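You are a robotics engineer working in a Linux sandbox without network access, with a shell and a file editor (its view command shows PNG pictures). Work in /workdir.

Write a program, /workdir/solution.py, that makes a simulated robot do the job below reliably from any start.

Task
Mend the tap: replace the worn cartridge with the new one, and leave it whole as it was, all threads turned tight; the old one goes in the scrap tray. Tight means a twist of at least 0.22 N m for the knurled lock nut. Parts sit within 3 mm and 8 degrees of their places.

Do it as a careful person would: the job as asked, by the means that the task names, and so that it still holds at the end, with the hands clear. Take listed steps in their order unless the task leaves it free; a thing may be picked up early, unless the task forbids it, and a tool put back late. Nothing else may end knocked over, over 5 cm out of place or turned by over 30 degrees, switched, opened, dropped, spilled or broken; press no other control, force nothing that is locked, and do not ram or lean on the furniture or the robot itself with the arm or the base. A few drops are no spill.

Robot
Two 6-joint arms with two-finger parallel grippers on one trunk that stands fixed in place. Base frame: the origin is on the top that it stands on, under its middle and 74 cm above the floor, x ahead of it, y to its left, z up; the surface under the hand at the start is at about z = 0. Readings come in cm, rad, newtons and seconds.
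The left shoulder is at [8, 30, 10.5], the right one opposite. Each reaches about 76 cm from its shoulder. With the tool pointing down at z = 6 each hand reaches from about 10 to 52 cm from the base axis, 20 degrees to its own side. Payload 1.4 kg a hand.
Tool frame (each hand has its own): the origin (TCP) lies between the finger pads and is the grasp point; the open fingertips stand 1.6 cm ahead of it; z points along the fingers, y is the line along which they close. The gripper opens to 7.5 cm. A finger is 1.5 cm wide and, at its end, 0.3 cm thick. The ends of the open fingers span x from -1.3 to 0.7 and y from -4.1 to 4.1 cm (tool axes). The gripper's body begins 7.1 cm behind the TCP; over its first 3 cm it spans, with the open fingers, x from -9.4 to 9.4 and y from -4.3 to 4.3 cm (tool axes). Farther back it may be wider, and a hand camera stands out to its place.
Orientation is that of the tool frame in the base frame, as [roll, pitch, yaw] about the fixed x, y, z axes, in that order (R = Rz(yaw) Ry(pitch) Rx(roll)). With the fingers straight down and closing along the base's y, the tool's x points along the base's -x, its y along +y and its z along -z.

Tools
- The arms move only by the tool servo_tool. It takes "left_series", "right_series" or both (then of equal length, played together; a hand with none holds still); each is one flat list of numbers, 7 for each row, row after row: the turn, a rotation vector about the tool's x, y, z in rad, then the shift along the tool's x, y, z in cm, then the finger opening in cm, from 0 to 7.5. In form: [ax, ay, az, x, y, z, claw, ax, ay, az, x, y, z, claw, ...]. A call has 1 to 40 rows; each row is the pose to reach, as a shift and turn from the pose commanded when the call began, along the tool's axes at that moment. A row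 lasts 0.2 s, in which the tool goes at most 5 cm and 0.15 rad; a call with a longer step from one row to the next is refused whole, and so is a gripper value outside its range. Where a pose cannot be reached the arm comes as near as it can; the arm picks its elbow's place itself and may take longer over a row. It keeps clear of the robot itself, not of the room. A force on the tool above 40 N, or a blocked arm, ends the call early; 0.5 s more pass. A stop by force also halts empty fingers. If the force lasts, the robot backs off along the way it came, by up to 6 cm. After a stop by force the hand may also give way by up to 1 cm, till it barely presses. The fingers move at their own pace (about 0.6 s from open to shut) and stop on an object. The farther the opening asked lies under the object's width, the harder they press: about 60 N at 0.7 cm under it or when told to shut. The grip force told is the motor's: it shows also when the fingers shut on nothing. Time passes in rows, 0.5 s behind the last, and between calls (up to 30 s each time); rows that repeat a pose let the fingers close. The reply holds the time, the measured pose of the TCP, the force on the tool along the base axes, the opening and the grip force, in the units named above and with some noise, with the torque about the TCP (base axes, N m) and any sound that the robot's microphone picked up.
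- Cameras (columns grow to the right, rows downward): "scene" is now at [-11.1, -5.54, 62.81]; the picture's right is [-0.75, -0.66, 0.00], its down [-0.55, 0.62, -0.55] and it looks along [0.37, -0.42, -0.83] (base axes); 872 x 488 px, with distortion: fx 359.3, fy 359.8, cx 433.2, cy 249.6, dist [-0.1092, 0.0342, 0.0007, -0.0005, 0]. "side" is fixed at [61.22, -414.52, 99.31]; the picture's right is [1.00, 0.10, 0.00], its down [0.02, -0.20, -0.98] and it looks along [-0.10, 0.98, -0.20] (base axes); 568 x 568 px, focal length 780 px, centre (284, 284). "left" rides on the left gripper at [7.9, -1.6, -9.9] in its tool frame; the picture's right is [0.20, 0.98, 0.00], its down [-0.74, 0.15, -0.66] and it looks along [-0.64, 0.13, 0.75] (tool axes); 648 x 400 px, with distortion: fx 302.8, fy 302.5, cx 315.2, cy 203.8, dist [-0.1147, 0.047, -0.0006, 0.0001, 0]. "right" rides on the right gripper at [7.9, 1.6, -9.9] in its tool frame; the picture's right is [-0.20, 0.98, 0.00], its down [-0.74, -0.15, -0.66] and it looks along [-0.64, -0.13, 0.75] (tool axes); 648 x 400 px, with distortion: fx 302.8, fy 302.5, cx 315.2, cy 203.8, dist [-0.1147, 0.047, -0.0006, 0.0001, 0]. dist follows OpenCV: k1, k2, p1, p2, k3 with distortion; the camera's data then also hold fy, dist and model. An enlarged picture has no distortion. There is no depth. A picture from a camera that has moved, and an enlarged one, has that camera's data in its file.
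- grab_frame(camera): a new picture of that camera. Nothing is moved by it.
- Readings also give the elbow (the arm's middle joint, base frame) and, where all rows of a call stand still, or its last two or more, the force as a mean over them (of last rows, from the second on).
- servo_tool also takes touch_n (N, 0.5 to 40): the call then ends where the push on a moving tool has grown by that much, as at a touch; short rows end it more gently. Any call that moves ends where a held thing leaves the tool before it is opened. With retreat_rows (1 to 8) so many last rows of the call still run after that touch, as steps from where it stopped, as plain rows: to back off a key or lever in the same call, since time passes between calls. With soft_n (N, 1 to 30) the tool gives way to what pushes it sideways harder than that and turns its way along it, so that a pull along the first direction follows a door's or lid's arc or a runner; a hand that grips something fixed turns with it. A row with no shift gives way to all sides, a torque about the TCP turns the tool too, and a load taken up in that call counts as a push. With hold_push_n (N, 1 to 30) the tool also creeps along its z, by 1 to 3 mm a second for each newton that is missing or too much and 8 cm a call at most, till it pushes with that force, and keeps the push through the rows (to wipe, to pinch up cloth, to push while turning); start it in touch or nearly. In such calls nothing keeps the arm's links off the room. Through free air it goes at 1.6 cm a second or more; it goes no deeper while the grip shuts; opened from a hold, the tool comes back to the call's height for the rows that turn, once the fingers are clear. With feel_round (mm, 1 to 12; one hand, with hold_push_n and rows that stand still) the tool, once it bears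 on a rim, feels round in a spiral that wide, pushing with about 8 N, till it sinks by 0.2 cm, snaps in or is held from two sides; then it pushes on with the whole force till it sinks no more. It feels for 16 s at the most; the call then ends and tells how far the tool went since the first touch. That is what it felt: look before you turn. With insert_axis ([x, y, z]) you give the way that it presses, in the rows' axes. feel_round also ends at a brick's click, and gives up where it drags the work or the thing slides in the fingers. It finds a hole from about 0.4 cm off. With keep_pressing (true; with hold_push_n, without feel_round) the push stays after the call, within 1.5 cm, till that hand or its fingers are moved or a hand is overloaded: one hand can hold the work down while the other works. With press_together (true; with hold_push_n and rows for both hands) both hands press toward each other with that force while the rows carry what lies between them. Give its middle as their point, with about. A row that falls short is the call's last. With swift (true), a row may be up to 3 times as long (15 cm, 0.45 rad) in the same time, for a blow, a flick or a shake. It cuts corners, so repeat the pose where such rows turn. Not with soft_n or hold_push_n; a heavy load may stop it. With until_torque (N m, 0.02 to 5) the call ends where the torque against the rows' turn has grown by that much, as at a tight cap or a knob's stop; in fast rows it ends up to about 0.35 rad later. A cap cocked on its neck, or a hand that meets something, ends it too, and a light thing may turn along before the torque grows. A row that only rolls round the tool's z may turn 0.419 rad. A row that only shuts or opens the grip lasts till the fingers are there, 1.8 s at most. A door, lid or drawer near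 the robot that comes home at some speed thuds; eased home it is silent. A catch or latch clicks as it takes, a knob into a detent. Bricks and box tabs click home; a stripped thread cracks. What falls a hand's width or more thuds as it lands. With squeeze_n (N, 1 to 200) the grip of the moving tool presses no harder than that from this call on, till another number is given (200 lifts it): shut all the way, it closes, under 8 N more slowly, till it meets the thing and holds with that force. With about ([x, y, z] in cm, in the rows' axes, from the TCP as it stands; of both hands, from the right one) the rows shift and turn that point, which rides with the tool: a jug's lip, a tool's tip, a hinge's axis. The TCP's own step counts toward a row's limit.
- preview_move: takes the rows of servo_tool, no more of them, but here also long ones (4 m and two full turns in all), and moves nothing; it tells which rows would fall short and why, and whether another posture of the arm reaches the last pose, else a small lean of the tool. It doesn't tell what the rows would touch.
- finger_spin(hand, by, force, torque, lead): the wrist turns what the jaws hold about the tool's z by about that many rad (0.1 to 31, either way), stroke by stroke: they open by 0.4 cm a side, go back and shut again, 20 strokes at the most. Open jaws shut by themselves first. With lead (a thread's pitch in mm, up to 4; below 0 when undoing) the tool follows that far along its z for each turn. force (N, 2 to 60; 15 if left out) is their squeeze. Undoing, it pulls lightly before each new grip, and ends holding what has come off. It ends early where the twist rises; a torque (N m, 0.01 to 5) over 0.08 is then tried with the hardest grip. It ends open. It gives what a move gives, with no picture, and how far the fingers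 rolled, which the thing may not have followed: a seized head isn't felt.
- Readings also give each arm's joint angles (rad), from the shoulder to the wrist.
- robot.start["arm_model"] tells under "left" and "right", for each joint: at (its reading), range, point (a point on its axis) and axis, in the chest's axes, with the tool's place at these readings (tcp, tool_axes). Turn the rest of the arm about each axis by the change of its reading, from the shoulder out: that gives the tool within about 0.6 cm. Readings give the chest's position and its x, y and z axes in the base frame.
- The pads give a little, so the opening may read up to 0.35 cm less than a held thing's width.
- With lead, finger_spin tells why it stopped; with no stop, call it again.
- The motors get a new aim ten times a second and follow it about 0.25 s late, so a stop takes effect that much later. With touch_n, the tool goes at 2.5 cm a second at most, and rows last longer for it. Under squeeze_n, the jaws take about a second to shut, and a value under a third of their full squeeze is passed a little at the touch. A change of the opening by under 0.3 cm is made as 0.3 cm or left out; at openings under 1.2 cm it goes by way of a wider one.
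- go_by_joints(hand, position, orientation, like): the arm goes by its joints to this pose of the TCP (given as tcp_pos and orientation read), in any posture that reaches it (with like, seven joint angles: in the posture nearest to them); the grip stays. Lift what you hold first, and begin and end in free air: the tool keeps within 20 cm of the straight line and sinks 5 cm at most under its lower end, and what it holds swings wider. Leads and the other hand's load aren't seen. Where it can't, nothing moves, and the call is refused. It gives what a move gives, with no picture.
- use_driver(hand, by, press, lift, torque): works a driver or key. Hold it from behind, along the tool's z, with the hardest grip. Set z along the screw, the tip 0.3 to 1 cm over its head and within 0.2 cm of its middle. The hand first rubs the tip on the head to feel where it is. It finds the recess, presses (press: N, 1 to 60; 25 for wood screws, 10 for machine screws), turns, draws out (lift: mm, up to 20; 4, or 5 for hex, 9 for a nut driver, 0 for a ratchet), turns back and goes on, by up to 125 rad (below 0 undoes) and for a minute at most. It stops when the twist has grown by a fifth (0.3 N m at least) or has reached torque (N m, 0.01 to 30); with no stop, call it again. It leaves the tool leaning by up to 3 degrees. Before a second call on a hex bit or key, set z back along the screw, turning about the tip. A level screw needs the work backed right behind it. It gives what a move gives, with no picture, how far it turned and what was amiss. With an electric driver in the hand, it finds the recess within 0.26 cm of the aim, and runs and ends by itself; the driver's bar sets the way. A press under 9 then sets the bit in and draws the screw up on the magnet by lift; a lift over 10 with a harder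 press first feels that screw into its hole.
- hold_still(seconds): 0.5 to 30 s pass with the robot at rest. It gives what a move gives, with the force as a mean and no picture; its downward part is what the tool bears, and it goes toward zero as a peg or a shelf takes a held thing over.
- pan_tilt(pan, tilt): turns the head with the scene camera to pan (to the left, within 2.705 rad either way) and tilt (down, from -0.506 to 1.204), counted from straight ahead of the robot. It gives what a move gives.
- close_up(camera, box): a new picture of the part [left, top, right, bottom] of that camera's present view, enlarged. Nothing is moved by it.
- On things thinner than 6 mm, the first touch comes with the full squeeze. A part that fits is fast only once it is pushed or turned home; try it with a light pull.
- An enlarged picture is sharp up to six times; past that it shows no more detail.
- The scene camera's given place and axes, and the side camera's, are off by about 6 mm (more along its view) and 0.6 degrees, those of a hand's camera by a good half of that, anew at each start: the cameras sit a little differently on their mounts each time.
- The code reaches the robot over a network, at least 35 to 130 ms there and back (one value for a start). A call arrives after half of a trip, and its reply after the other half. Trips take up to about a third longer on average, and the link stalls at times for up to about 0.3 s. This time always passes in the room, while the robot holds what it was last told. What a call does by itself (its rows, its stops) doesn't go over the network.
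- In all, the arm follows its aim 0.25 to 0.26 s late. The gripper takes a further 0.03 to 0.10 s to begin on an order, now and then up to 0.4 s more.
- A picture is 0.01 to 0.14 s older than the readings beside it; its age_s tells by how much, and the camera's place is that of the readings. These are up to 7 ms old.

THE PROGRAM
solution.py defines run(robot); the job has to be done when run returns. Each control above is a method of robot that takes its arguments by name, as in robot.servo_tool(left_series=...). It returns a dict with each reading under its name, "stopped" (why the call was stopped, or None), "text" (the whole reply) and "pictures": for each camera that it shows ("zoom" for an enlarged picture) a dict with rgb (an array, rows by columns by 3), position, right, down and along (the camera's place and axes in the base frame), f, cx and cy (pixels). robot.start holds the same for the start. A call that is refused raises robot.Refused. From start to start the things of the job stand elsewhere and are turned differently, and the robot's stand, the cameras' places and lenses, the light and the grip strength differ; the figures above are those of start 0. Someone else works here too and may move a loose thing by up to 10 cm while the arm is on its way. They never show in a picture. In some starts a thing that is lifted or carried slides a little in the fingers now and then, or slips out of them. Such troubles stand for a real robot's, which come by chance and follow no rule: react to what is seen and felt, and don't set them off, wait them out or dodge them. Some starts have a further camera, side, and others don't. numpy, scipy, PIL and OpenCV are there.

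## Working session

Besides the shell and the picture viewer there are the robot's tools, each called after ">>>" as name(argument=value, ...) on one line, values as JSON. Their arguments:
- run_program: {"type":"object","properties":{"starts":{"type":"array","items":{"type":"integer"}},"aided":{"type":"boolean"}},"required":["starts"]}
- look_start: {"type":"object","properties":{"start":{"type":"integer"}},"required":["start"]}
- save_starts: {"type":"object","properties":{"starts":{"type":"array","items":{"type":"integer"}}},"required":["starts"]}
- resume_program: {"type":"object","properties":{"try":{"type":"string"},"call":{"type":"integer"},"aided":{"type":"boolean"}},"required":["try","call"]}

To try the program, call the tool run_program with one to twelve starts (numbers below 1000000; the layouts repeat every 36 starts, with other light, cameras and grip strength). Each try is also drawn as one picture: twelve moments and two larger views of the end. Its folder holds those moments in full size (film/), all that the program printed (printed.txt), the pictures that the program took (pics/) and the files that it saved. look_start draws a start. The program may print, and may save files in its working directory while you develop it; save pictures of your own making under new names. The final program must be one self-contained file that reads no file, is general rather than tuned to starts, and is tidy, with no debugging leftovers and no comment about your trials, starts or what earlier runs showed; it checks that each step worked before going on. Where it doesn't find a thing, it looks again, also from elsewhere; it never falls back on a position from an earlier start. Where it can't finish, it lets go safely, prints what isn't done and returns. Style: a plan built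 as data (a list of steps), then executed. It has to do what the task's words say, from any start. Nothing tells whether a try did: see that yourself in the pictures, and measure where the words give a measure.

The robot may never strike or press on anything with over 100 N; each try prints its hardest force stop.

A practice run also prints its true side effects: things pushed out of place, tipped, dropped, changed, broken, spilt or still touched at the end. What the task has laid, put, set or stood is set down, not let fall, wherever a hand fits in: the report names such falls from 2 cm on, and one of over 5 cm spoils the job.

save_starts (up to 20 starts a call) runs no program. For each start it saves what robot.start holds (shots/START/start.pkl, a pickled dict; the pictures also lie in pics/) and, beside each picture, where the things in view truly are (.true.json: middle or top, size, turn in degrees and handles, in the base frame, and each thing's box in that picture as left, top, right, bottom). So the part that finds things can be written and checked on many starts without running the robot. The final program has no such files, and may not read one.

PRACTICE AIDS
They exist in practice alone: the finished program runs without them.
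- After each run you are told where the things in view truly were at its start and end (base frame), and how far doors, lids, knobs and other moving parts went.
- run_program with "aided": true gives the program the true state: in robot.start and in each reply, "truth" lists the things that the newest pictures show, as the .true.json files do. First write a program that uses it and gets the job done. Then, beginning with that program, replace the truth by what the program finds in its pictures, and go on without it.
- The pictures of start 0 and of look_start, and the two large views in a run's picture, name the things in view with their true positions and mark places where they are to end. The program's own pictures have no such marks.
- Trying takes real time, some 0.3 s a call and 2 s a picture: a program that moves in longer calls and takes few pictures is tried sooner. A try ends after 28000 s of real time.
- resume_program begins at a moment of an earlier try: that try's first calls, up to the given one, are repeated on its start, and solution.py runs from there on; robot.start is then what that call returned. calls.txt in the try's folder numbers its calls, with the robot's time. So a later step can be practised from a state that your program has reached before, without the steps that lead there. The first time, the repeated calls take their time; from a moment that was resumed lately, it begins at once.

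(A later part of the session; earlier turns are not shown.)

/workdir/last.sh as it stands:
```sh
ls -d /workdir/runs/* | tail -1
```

>>> run_program(starts=[0], aided=true)

```text
start 0: the program ran to its end; ended at 323 s after 228 calls; force stops 0; side effects: none; picture: runs/014_start0/film.png
truly, at the start (base frame, cm): new cartridge middle [33.4, -18.2, 3.8], turned 48.0 degrees; chrome dome cover middle [23.5, -10.0, 7.5], turned -90.0 degrees; tap lever middle [19.9, -10.0, 11.3], turned -90.0 degrees; scrap tray top [28.3, -34.1, 0.4], turned -109.0 degrees; scrap tray middle [28.3, -34.1, 1.4], turned -109.0 degrees; shower head carton middle [50.0, 42.0, 4.0], turned -99.0 degrees; cartridge carton middle [58.0, -41.0, 4.8], turned -99.0 degrees; leaflet middle [53.1, 3.1, 13.3], turned -79.0 degrees; shower hose carton middle [52.0, -62.0, 3.0], turned -99.0 degrees
truly, at the end (base frame, cm): new cartridge middle [33.4, -18.2, 3.8], turned 48.0 degrees; red heat limit ring middle [12.5, 5.7, 0.5], turned 19.0 degrees; knurled lock nut middle [3.5, -13.5, 0.8], turned -108.0 degrees; chrome dome cover middle [36.6, -4.9, 1.7], turned 13.0 degrees; tap lever middle [9.0, -1.6, 1.9], turned -25.0 degrees; worn cartridge middle [29.2, -34.4, 4.2], turned -93.0 degrees; scrap tray top [28.3, -34.1, 0.4], turned -109.0 degrees; shower head carton middle [50.0, 42.0, 4.0], turned -99.0 degrees; scrap tray middle [28.3, -34.1, 1.4], turned -109.0 degrees; shower hose carton middle [52.0, -62.0, 3.0], turned -99.0 degrees; leaflet middle [53.1, 3.1, 13.3], turned -79.0 degrees; cartridge carton middle [58.0, -41.0, 4.8], turned -99.0 degrees
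trouble: put in the new cartridge the new cartridge isn't to be found
trouble: put in the new cartridge the new cartridge isn't to be found
trouble: put in the new cartridge the new cartridge isn't to be found
GAVE UP put in the new cartridge
```

```bash
cd /workdir; wc -l $(sh last.sh)/log.txt; cut -c1-190 $(sh last.sh)/log.txt | head -60
```

```text
212 /workdir/runs/014_start0/log.txt
== find the tap 0 real 0
3 t6 n13 [28.15 -8.77 16.25] yaw0.09 tilt [-0.1  0.7] F [4.4 3.2 2.6] Tz 0.04 w 7.49 0.1   
   see#6 True [-0.28 -0.05 -1.04] [ 0.07  0.68 -0.05] dq [ 0.25  0.12 -0.01  0.    0.23  1.28] [0.12 0.52 0.02] [ 8.08  1.49 -9.84]
7 t10 n14 [ 2.05  0.21 16.52] yaw1.66 tilt [-0.6 -0.1] F [3.7 3.9 2.2] Tz -0.05 w 7.49 0.1   
   see#8 False [0. 0. 0.] [0. 0. 0.] dq [ 0.25  0.12 -0.01  0.    0.23  1.28] [0.12 0.52 0.02] [ 8.08  1.49 -9.84]
9 t13 n14 [ 2.02  0.13 16.44] yaw0.08 tilt [-0.6 -0. ] F [2.7 4.5 2.7] Tz 0.03 w 7.49 0.1   
   see#10 True [-0.26  0.11  0.26] [-0.15  0.11 -0.05] dq [-0.24  0.12  0.07  0.07  0.33  0.67] [-0.11  0.87  0.02] [ 8.08  1.49 -9.84]
11 t15 n4 [-2.46 -0.19 16.51] yaw0.10 tilt [-0.5 -0. ] F [3.3 2.6 3. ] Tz 0.05 w 7.49 0.1   
   see#12 True [-0.04 -0.01 -0.24] [ 0.1  -0.08 -0.04] dq [ 0.17 -0.14  0.25  0.22  0.35  1.12] [ 0.15  0.79 -0.06] [ 8.08  1.49 -9.84]
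== pull off the lever 0 real 26
14 t17 n3 [-0.24  0.06 15.52] yaw0.08 tilt [-0.4 -0.1] F [-3.8 -2.9 -1.8] Tz -0.05 w 6.19 0.0   
   see#15 True [0.06 0.03 0.18] [-0.1   0.01  0.03] dq [ 0.17 -0.14  0.25  0.22  0.35  1.12] [ 0.15  0.79 -0.06] [ 8.08  1.49 -9.84]
16 t20 n10 [-0.14  0.05 11.6 ] yaw0.08 tilt [-0.4  0. ] F [0.9 2.4 1.6] Tz -0.03 w 6.19 0.0 {'touch_n': 12}  
   see#17 True [-0.02  0.04  0.02] [ 0.06 -0.05 -0.01]
18 t21 n2 [-0.    0.06 11.41] yaw0.09 tilt [-0.   0.1] F [2.5 3.1 1.9] Tz -0.03 w 6.19 0.1   
19 t22 n2 [-0.    0.06 11.46] yaw0.09 tilt [0.1 0.2] F [-0.2 -0.1 -1.7] Tz -0.06 w 6.19 0.1   
20 t23 n2 [ 0.09  0.09 11.52] yaw0.08 tilt [0.2 0.1] F [-2.  -1.3 -2.7] Tz 0.01 w 6.19 0.1   
21 t25 n2 [ 0.14 -0.03 11.53] yaw0.08 tilt [0.1 0. ] F [1.6 2.8 2. ] Tz 0.01 w 4.13 35.9 {'squeeze_n': 40}  
22 t28 n8 [ 0.16 -0.05 12.29] yaw0.08 tilt [0.2 0. ] F [-0.7 -0.7 -4.8] Tz -0.06 w 4.13 36.1   {'heard': 'pop'}
23 t29 n6 [-0.   -0.02 14.1 ] yaw0.09 tilt [0.3 0.1] F [ 0.   0.2 -3.4] Tz 0.04 w 4.13 36.0 {'touch_n': 20}  
   fit#25 lever sup 0.83 tap [-0.1  -0.02 11.88] yaw 0.5 tilt 1.4 | tool [0.11 0.   2.22] [ 1.1 -0.2] moved 0.03 cpu 0.1
   TRUTH tap lever [19.8, -10.1, 13.8] -90.0 0 [11.9, 15.7]
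== put the lever aside 0 real 47
26 t33 n12 [-10.94   6.41  10.94] yaw1.33 tilt [ 0.2 -0.1] F [0.2 0.3 0.7] Tz 0.02 w 4.13 35.9   
   fit#28 lever sup 0.69 tap [-10.95   6.27   8.64] yaw 71.5 tilt 0.7 | tool [ 0.13 -0.01  2.31] [-0.7 -0.1] moved 0.09 cpu 0.1
29 t38 n17 [-10.99   6.55   2.99] yaw1.33 tilt [0.3 0.1] F [-0.8  2.1  0.4] Tz -0.06 w 4.13 35.7 {'touch_n': 12}  
30 t40 n13 [-11.02   6.64   2.56] yaw1.34 tilt [0.3 0.2] F [-0.6  0.9  0.6] Tz -0.01 w 4.13 36.0 {'touch_n': 6} stopped in row 8 (right hand): the force on the tool changed by as muc 
31 t41 n2 [-10.93   6.6    2.59] yaw1.34 tilt [0.2 0.3] F [ 0.4  3.7 -0.2] Tz -0.04 w 6.24 0.1   
32 t43 n7 [-10.96   6.63   7.35] yaw1.34 tilt [0.2 0.3] F [-0.3 -0.8 -2.7] Tz -0.02 w 6.24 0.0   
   fit#34 lever sup 0.83 tap [-11.01   6.52   0.31] yaw 72.4 tilt 0.6 | tool [0.16 0.05 7.03] [ 0.1 -0.6] moved 0.31 cpu 0.1
   TRUTH tap lever [11.6, -7.1, 1.9] -19.0 0 [0.0, 3.8]
== pull off the dome 0 real 73
35 t47 n13 [ 0.33 -0.02 13.53] yaw0.10 tilt [ 0.7 -0.1] F [3.3 3.7 3.2] Tz 0.05 w 7.49 0.1   
   see#36 True [-0.11 -0.12  0.  ] [ 0.03  0.02 -0.05]
37 t50 n14 [ 0.09 -0.13  8.05] yaw0.10 tilt [ 0.6 -0.3] F [0.  0.2 2.1] Tz 0.01 w 7.49 0.0 {'touch_n': 12}  
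   see#38 True [-0.05  0.08  0.1 ] [ 0.03 -0.08  0.  ]
39 t52 n2 [ 0.04 -0.11  7.64] yaw0.09 tilt [-0.1  0.1] F [-1.1  0.5  1.8] Tz 0.03 w 7.49 0.1   
40 t53 n2 [-0.04 -0.02  7.64] yaw0.09 tilt [-0.1  0.1] F [-2.2 -2.5 -0.2] Tz 0.01 w 7.49 0.0   
41 t54 n2 [0.07 0.1  7.77] yaw0.08 tilt [0.2 0.2] F [-3.2 -3.8 -1.8] Tz 0.04 w 7.49 0.0   
42 t56 n2 [0.   0.05 7.75] yaw0.09 tilt [-0.1 -0.1] F [ 0.3  0.2 -0.1] Tz 0.05 w 5.49 34.8 {'squeeze_n': 40}  
43 t58 n8 [0.06 0.13 8.45] yaw0.08 tilt [-0.1 -0.1] F [ 1.  -0.2 -3.4] Tz 0.04 w 5.49 34.9   {'heard': 'pop'}
44 t61 n13 [ 0.17  0.17 13.82] yaw0.08 tilt [0.2 0.1] F [ 0.  -1.6 -2.3] Tz 0.02 w 5.49 34.5 {'touch_n': 20}  
   fit#46 dome sup 0.89 tap [ 0.1   0.17 11.96] yaw -0.3 tilt 0.4 | tool [0.08 0.   1.86] [ 0.1 -0.1] moved 0.12 cpu 0.1
   TRUTH chrome dome cover [23.6, -9.8, 13.5] -90.0 0 [11.8, 15.2]
== put the dome aside 0 real 103
47 t66 n16 [12.86  5.27 10.57] yaw1.88 tilt [-0.  -0.1] F [-5.5 -5.1 -2.7] Tz -0.06 w 5.49 34.6   
   fit#49 dome sup 0.85 tap [12.88  5.19  8.71] yaw 103.7 tilt 0.2 | tool [0.08 0.   1.86] [ 0.1 -0.1] moved 0.00 cpu 0.1
50 t70 n18 [12.99  5.39  2.79] yaw1.89 tilt [ 0.1 -0. ] F [-0.4  0.   2.5] Tz -0.04 w 5.49 34.9 {'touch_n': 12}  
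51 t74 n13 [12.9   5.3   2.06] yaw1.89 tilt [ 0.3 -0.3] F [-1.4 -0.6  1.6] Tz -0.03 w 5.49 34.9 {'touch_n': 6} stopped in row 12 (right hand): the force on the tool changed by as mu 
52 t75 n2 [12.99  5.43  2.06] yaw1.89 tilt [ 0.3 -0.2] F [-4.7 -4.7 -0.6] Tz -0.01 w 7.49 0.0   
53 t77 n8 [13.05  5.15  7.17] yaw1.89 tilt [ 0.2 -0.1] F [-0.4 -0.2 -3.5] Tz -0.06 w 7.49 0.1   
   fit#55 dome sup 0.46 tap [13.07  5.18  0.16] yaw 106.4 tilt 0.4 | tool [-0.03 -0.02  7.01] [-0.2  0.1] moved 0.22 cpu 0.1
   fit#57 dome sup 0.38 tap [13.06  5.2   0.1 ] yaw -2.2 tilt 0.4 | tool [-0.06 -0.01  7.07] [-0.2  0.1] moved 0.10 cpu 0.1
   fit#58 dome sup 0.16 tap [ 1.09  0.22 -0.03] yaw 1.1 tilt 0.0 | tool [ 0.91 12.92  7.17] [ 0.1 -0.2] moved 0.04 cpu 0.1
   fit#59 dome sup 0.24 tap [2.97 6.36 0.04] yaw 0.4 tilt 0.2 | tool [-4.33  9.21  7.1 ] [ 0.2 -0.3] moved 0.22 cpu 0.1
60 t81 n7 [15.28 -1.36 13.72] yaw1.88 tilt [ 0.1 -0.2] F [5.3 4.7 1.6] Tz -0.05 w 7.49 0.1   
   fit#62 dome sup 0.87 tap [13.26  4.89  0.07] yaw 5.3 tilt 0.7 | tool [-6.62  0.02 13.63] [-0.5  0.1] moved 0.08 cpu 0.1
   TRUTH chrome dome cover [36.6, -4.9, 1.7] 13.0 0 [0.0, 3.3]
== lift off the red ring 0 real 143
63 t86 n15 [-0.03 -0.19 13.43] yaw0.10 tilt [-0.5 -0.1] F [2.6 1.7 1.8] Tz 0.03 w 5.38 0.0   
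```

```bash
cd /workdir; ls; wc -l src/*.py dev.py devrun.py; cat mk.sh
```

```text
__pycache__
ba.py
dev.py
deveye.py
devlib.py
devrun.py
exp.py
kin.py
last.sh
mk.sh
mont.py
off.py
off2.py
pba.py
pics
runs
shots
shots.py
solution.py
src
start0
summ.py
t1.py
t10.py
t2.py
t3.py
t4.py
t5.py
t6.py
t7.py
t8.py
t9.py
view
  269 src/a_geom.py
   77 src/b_parts.py
  189 src/c_see.py
  172 src/d_scene.py
  187 src/e_hand.py
  569 src/f_job.py
   26 dev.py
   32 devrun.py
 1521 total
# usage: sh mk.sh [final|dev|exp]
case "$1" in
 final) cat src/*.py > solution.py;;
 exp) cat src/*.py dev.py exp.py > solution.py;;
 *) cat src/*.py dev.py devrun.py > solution.py;;
esac
python3 -m py_compile solution.py && wc -l solution.py
```

```bash
cd /workdir; cat src/a_geom.py src/b_parts.py
```

```text
import collections
import copy
import dataclasses

import cv2
import numpy as np
from scipy.ndimage import distance_transform_edt, maximum_filter1d
from scipy.optimize import least_squares
from scipy.spatial import ConvexHull
from scipy.spatial.transform import Rotation

UP = np.array([0.0, 0.0, 1.0])
BENCH_COLOUR = np.array([100, 128, 150], np.float32)

Fit = collections.namedtuple("Fit", "pose information support")


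# ---------------------------------------------------------------- poses

def rot(vector):
    return cv2.Rodrigues(np.asarray(vector, float))[0]


def rotvec(matrix):
    return Rotation.from_matrix(matrix).as_rotvec()


def unit(v):
    return v / np.maximum(np.linalg.norm(v, axis=-1, keepdims=True), 1e-12)


def wrap(angle, period=2 * np.pi):
    return (angle + period / 2) % period - period / 2


def turn_between(a, b):
    """The shortest rotation that takes direction a to direction b."""
    axis = np.cross(a, b)
    return rot(unit(axis) * np.arctan2(np.linalg.norm(axis), a @ b))


class Pose:
    """A rigid placement: rotation R and position p (cm)."""

    def __init__(self, R=None, p=(0, 0, 0)):
        self.R = np.eye(3) if R is None else np.array(R, float)
        self.p = np.array(p, float)

    def __matmul__(self, other):
        if isinstance(other, Pose):
            return Pose(self.R @ other.R, self.R @ other.p + self.p)
        return np.asarray(other, float) @ self.R.T + self.p

    def inv(self):
        return Pose(self.R.T, -self.R.T @ self.p)

    def shifted(self, by):
        return Pose(self.R, self.p + by)

    def nudged(self, twist):
        """Turned about its own origin by twist[:3] and shifted by twist[3:], in the outer axes."""
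        return Pose(rot(twist[:3]) @ self.R, self.p + twist[3:])

    def twist_to(self, other):
        return np.r_[rotvec(other.R @ self.R.T), other.p - self.p]

    @property
    def yaw(self):
        return np.arctan2(-self.R[0, 1], self.R[1, 1])

    @property
    def tilt(self):
        return np.arccos(np.clip(self.R[2, 2], -1, 1))


def upright(yaw, p=(0, 0, 0)):
    return Pose(rot(yaw * UP), p)


def pointing_down(yaw, p):
    return Pose(rot(yaw * UP) @ np.diag([-1.0, 1.0, -1.0]), p)


# ---------------------------------------------------------------- shapes

class Solid:
    """A shape as sampled edges, each with the normals of its two faces."""

    def __init__(self):
        self.edges = np.zeros((0, 13))
        self.tests = []

    def _add(self, point, tangent, normal_a, normal_b, crease):
        columns = np.broadcast_arrays(point, tangent, normal_a, normal_b)
        rows = np.concatenate(columns, axis=-1).reshape(-1, 12)
        self.edges = np.vstack([self.edges, np.c_[rows, np.full(len(rows), crease)]])

    def lathe(self, profile, creases=()):
        """Adds a turned body; profile is its counter-clockwise outline as (radius, height)."""
        profile = np.array(profile, float)
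        step = np.roll(profile, -1, axis=0) - profile
        normals = unit(np.c_[step[:, 1], -step[:, 0]])
        angles = np.arange(72) * np.pi / 36

        def swept(rz, turn=0.0):
            a = angles + turn
            return np.c_[rz[0] * np.cos(a), rz[0] * np.sin(a), np.full(len(a), rz[1])]

        for i, corner in enumerate(profile):
            convex = step[i - 1, 0] * step[i, 1] - step[i - 1, 1] * step[i, 0] > 0
            if corner[0] > 0 and (convex or i in creases):
                self._add(swept(corner), swept((1, 0), np.pi / 2),
                          swept(normals[i - 1]), swept(normals[i]), i in creases)
            length = np.linalg.norm(step[i])
            if normals[i, 0] > 0.1 and length > 0.4:
                for t in np.linspace(0, 1, int(length / 0.15) + 2)[1:-1]:
                    self._add(swept(corner + t * step[i]), swept(step[i] / length),
                              swept(normals[i], -np.pi / 72), swept(normals[i], np.pi / 72), False)

        def inside(points):
            r, z = np.hypot(points[..., 0], points[..., 1]), points[..., 2]
            odd = np.zeros(r.shape, bool)
            for (r0, z0), (dr, dz) in zip(profile, step):
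                if dz:
                    t = (z - z0) / dz
                    odd ^= (t >= 0) & (t < 1) & (r < r0 + t * dr)
            return odd

        self.tests.append(inside)
        return self

    def hull(self, corners, creases=False, spacing=0.12):
        """Adds the convex body that has these corners."""
        corners = np.array(corners, float)
        hull = ConvexHull(corners)
        planes = hull.equations
        for face, others in enumerate(hull.neighbors):
            for k, other in enumerate(others):
                if other > face and planes[face, :3] @ planes[other, :3] < 0.999:
                    a, b = corners[np.delete(hull.simplices[face], k)]
                    t = np.linspace(0, 1, int(np.linalg.norm(b - a) / spacing) + 3)[1:-1, None]
                    self._add(a + t * (b - a), unit(b - a), planes[face, :3], planes[other, :3], creases)
        planes = np.unique(planes.round(6), axis=0)
        self.tests.append(lambda points: np.all(points @ planes[:, :3].T + planes[:, 3] < 0, axis=-1))
        return self

    def box(self, xs, ys, zs, creases=False, spacing=0.12):
        return self.hull([(x, y, z) for x in xs for y in ys for z in zs], creases, spacing)

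    def inside(self, points):
        return np.any([test(points) for test in self.tests], axis=0)

    def hides(self, points, eye, reach=9.0):
        """Which of the points the solid hides from the eye (both in its own frame)."""
        steps = np.arange(0.08, reach, 0.12)
        return self.inside(points[:, None] + steps[:, None] * unit(eye - points)[:, None]).any(axis=1)

    def outline(self, eye):
        """Points and tangents of the edges that show from the eye."""
        point, tangent, normal_a, normal_b = np.split(self.edges[:, :12], 4, axis=1)
        front_a, front_b = (np.sum(n * (eye - point), axis=1) > 0 for n in (normal_a, normal_b))
        shown = np.flatnonzero((front_a != front_b) | (front_a & front_b & (self.edges[:, 12] > 0)))
        lifted = point[shown] + 0.02 * unit(normal_a[shown] + normal_b[shown])
        shown = shown[~self.hides(lifted, eye)]
        return point[shown], tangent[shown]


# ---------------------------------------------------------------- pictures

class Shot:
    """A picture with its camera model; pose places the camera (x right, y down, z along)."""

    def __init__(self, picture, gain=1.0):
        self.gain = np.float32(gain)
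        self.image = picture["rgb"].astype(np.float32) * self.gain
        self.size = np.array(self.image.shape[1::-1])
        self.focal = np.array([picture["f"], picture.get("fy", picture["f"])])
        self.centre = np.array([picture["cx"], picture["cy"]]) - 0.5
        self.dist = np.array(picture.get("dist", np.zeros(5)), float)
        axes = np.column_stack([picture[k] for k in ("right", "down", "along")])
        self.pose = Pose(Rotation.from_matrix(axes).as_matrix(), picture["position"])

    def placed(self, pose):
        moved = copy.copy(self)
        moved.pose = pose
        return moved

    def project(self, points):
        local = (np.asarray(points, float) - self.pose.p) @ self.pose.R
        depth = np.maximum(local[..., 2], 1e-3)
        x, y = np.clip(local[..., 0] / depth, -9, 9), np.clip(local[..., 1] / depth, -9, 9)
        k1, k2, p1, p2, k3 = self.dist
        r2 = x * x + y * y
        radial = 1 + r2 * (k1 + r2 * (k2 + r2 * k3))
        return np.stack([x * radial + 2 * p1 * x * y + p2 * (r2 + 2 * x * x),
                         y * radial + p1 * (r2 + 2 * y * y) + 2 * p2 * x * y], -1) * self.focal + self.centre

    def rays(self, pixels):
        flat = (np.asarray(pixels, float).reshape(-1, 1, 2) - self.centre) / self.focal
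        flat = cv2.undistortPointsIter(flat, np.eye(3), self.dist, None, None, (3, 30, 1e-9)).reshape(-1, 2)
        return unit(np.c_[flat, np.ones(len(flat))] @ self.pose.R.T)

    def at_height(self, pixels, z):
        rays = self.rays(pixels)
        return self.pose.p + rays * ((z - self.pose.p[2]) / rays[:, 2])[:, None]

    def within(self, pixels, margin=0):
        return np.all((pixels >= margin) & (pixels <= self.size - 1 - margin), axis=-1)

    def scale_at(self, point):
        """Pixels per cm at a point."""
        return self.focal[0] / max((point - self.pose.p) @ self.pose.R[:, 2], 1.0)

    def normals(self, points, tangents):
        pixels = self.project(points)
        along = unit(self.project(points + 0.01 * tangents) - pixels)
        return pixels, np.stack([along[..., 1], -along[..., 0]], -1)


def sample(image, pixels):
    grid = pixels.reshape(len(pixels), -1, 2).astype(np.float32)
    values = cv2.remap(image, grid[..., 0], grid[..., 1], cv2.INTER_LINEAR, borderMode=cv2.BORDER_REPLICATE)
    return values.reshape(pixels.shape[:-1] + image.shape[2:])


def profiles(image, pixels, normals, offsets):
    """The image along each normal, averaged over three neighbouring lines."""
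    sideways = np.stack([-normals[:, 1], normals[:, 0]], -1)
    lines = pixels[:, None] + offsets[:, None] * normals[:, None]
    return sum(sample(image, lines + k * sideways[:, None]) for k in (-1, 0, 1)) / 3


def nearest_edges(image, pixels, normals, width, levels=None):
    """Offset along each normal to the most likely edge, and how clear that edge is (0 to 1).

    With levels, only a fall from above the first to below the second counts."""
    reach = int(4 * width) + 8
    offsets = 0.5 * np.arange(-reach, reach + 1)
    values = profiles(image, pixels, normals, offsets).reshape(len(pixels), len(offsets), -1)
    slope = np.linalg.norm(values[:, 7:-3] - values[:, 3:-7], axis=2)
    left, mid, right = slope[:, :-2], slope[:, 1:-1], slope[:, 2:]
    offsets = offsets[6:-6]
    clear = np.where((mid >= left) & (mid > right), mid ** 2 / (mid ** 2 + 14.0 ** 2), 0)
    if levels:
        clear *= (values[:, :-12, 0] > levels[0]) & (values[:, 12:, 0] < levels[1])
    best = np.arange(len(pixels)), np.argmax(clear * np.exp(-0.5 * (offsets / width) ** 2), axis=1)
    bend = np.minimum(left[best] + right[best] - 2 * mid[best], -1e-6)
    return offsets[best[1]] + np.clip(0.25 * (left[best] - right[best]) / bend, -0.5, 0.5), clear[best]


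def solve_pose(shot, pose, points, targets, normals, weights, prior, scale):
    """Moves pose so that its points project onto the lines through targets (robustly).

    prior is (pose, axes, spreads): the spreads of turn and shift along those axes.
    Returns the pose, its information matrix and the misses in pixels."""
    anchor, axes, spreads = prior
    stiff = np.kron(np.eye(2), axes.T) / np.asarray(spreads, float)[:, None]
    for _ in range(5):
        world = pose @ points
        pixels = shot.project(world)
        miss = np.sum((targets - pixels) * normals, axis=1)
        slope = np.stack([np.sum((shot.project(world + 1e-3 * e) - pixels) * normals, axis=1)
                          for e in np.eye(3)], 1) * 1e3
        jacobian = np.c_[np.cross(world - pose.p, slope), slope]
        w = weights / (1 + (miss / scale) ** 2) / (3 * scale) ** 2
        information = jacobian.T @ (w[:, None] * jacobian) + stiff.T @ stiff
        pull = jacobian.T @ (w * miss) + stiff.T @ stiff @ pose.twist_to(anchor)
        pose = pose.nudged(np.linalg.solve(information, pull))
    return pose, information, miss


# ---------------------------------------------------------------- what the things look like

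BOARD = np.array([4.49, 9.99, 0.2, 0.67])
BODY_DOTS = np.array([(0, 7.505, 3.557), (0, -7.505, 3.557)])
TRAY = np.array([6.5, 5.5, 2.8])
TRAY_FLOOR = 0.4
FINGER_OUTLINE = np.array([(0.63, 0.63, -0.5), (0.604, 0.278, 1.575), (0.604, 0, 1.575),
                           (-0.47, 0, 1.585), (-1.665, 0, 0.3), (-4.135, 0.16, -2.5)])


def fingers_solid(opening):
    solid = Solid()
    waist = [(x, y, -0.7) for x in (0.65, -2.6) for y in (0, 0.7)]
    tip = [(x, y, 1.62) for x in (0.65, -0.5) for y in (0, 0.32)] + [(-1.7, 0, 0.3)]
    root = [(x, y, -7.1) for x in (0.65, -7) for y in (0, 2.5)] + [(0.65, 2.5, -5.4)]
    for side in (-1, 1):
        for corners in (tip + waist, waist + root):
            solid.hull((np.array(corners) + [0, opening / 2, 0]) * [1, side, 1], spacing=0.9)
    return solid.box((-9.4, 2.2), (-6.5, 6.5), (-10, -7.1), spacing=1.5)


def cartridge_body():
    return Solid().lathe([(0, 0), (1.58, 0), (1.75, 0.17), (1.75, 3.4), (1.65, 3.5), (1.2, 3.5),
                          (1.2, 5.54), (1.09, 5.65), (0, 5.65)], creases=(5,))


def with_keys(solid):
    """Adds the cartridge's square stem and its two lugs."""
    solid.box((-0.445, 0.445), (-0.445, 0.445), (5.55, 7.6), spacing=0.07)
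    for side in (-1, 1):
        solid.box((-0.235, 0.235), (1.6 * side, 2.045 * side), (2.66, 3.48), spacing=0.07)
    return solid


def lever_solid():
    handle = [(x, side * y, z) for side in (-1, 1) for x, low, high in ((-1.2, 1.99, 2.66), (-9.14, 3.1, 3.81))
              for y, z in ((0.79, low), (0.94, low + 0.15), (0.94, high - 0.15), (0.79, high))]
    return Solid().lathe([(0, 0), (2.1, 0), (2.1, 2.56), (1.79, 2.86), (0, 2.86)]).hull(handle, spacing=0.2)


@dataclasses.dataclass(eq=False)
class Part:
    """A part of the tap; its frame has the origin under its axis and, when fitted, the tap's axes."""

    name: str
    solid: Solid
    radius: float
    height: float
    width: float            # across the fingers
    grip: float             # height of the TCP over its foot
    squeeze: float
    seat: float             # height of its foot when it is fitted
    entry: float            # height of its foot where the close fit begins
    colour: str = ""
    keyed: bool = False
    dots: tuple = ()


CARTRIDGE_BODY, CARTRIDGE_KEYS = cartridge_body(), with_keys(Solid())
TAP_BODY = Solid().lathe([(0, 0), (2.8, 0), (2.8, 5.8), (2.1, 5.8), (2.1, 7.1), (1.7, 7.1), (1.7, 3.5), (0, 3.5)])
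CARTRIDGE = dict(solid=with_keys(cartridge_body()), radius=2.05, height=7.6, width=2.4, grip=5.35, squeeze=40,
                 seat=3.6, entry=7.1, keyed=True)
WORN = Part("worn cartridge", **CARTRIDGE)
NEW = Part("new cartridge", colour="blue", **CARTRIDGE)
NUT = Part("lock nut", Solid().lathe([(2.1, 0), (2.37, 0), (2.45, 0.08), (2.45, 1.45), (2.37, 1.53), (1.315, 1.53),
                                      (1.255, 1.47), (1.255, 1.2), (2.1, 1.2)]),
           radius=2.45, height=1.53, width=4.9, grip=1.85, squeeze=40, seat=5.92, entry=8.05, colour="brass")
RING = Part("red ring", Solid().lathe([(1.34, 0), (1.62, 0), (1.7, 0.08), (1.7, 0.85), (1.62, 0.93), (1.34, 0.93),
                                       (1.26, 0.85), (1.26, 0.08)]),
            radius=1.7, height=0.93, width=3.4, grip=1.75, squeeze=25, seat=7.45, entry=9.25, colour="red")
DOME = Part("dome", Solid().lathe([(2.51, 0), (2.8, 0), (2.8, 1.92), (1.595, 3.25), (1.275, 3.25), (2.51, 1.82)],
                                  creases=(2, 3, 4)),
            radius=2.8, height=3.25, width=5.6, grip=1.95, squeeze=40, seat=5.8, entry=7.45)
LEVER = Part("lever", lever_solid(), radius=2.1, height=3.85, width=4.2, grip=2.2, squeeze=40, seat=9.3, entry=11.2,
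             dots=((0, 0.8, 2.864), (0, -0.8, 2.864)))
```

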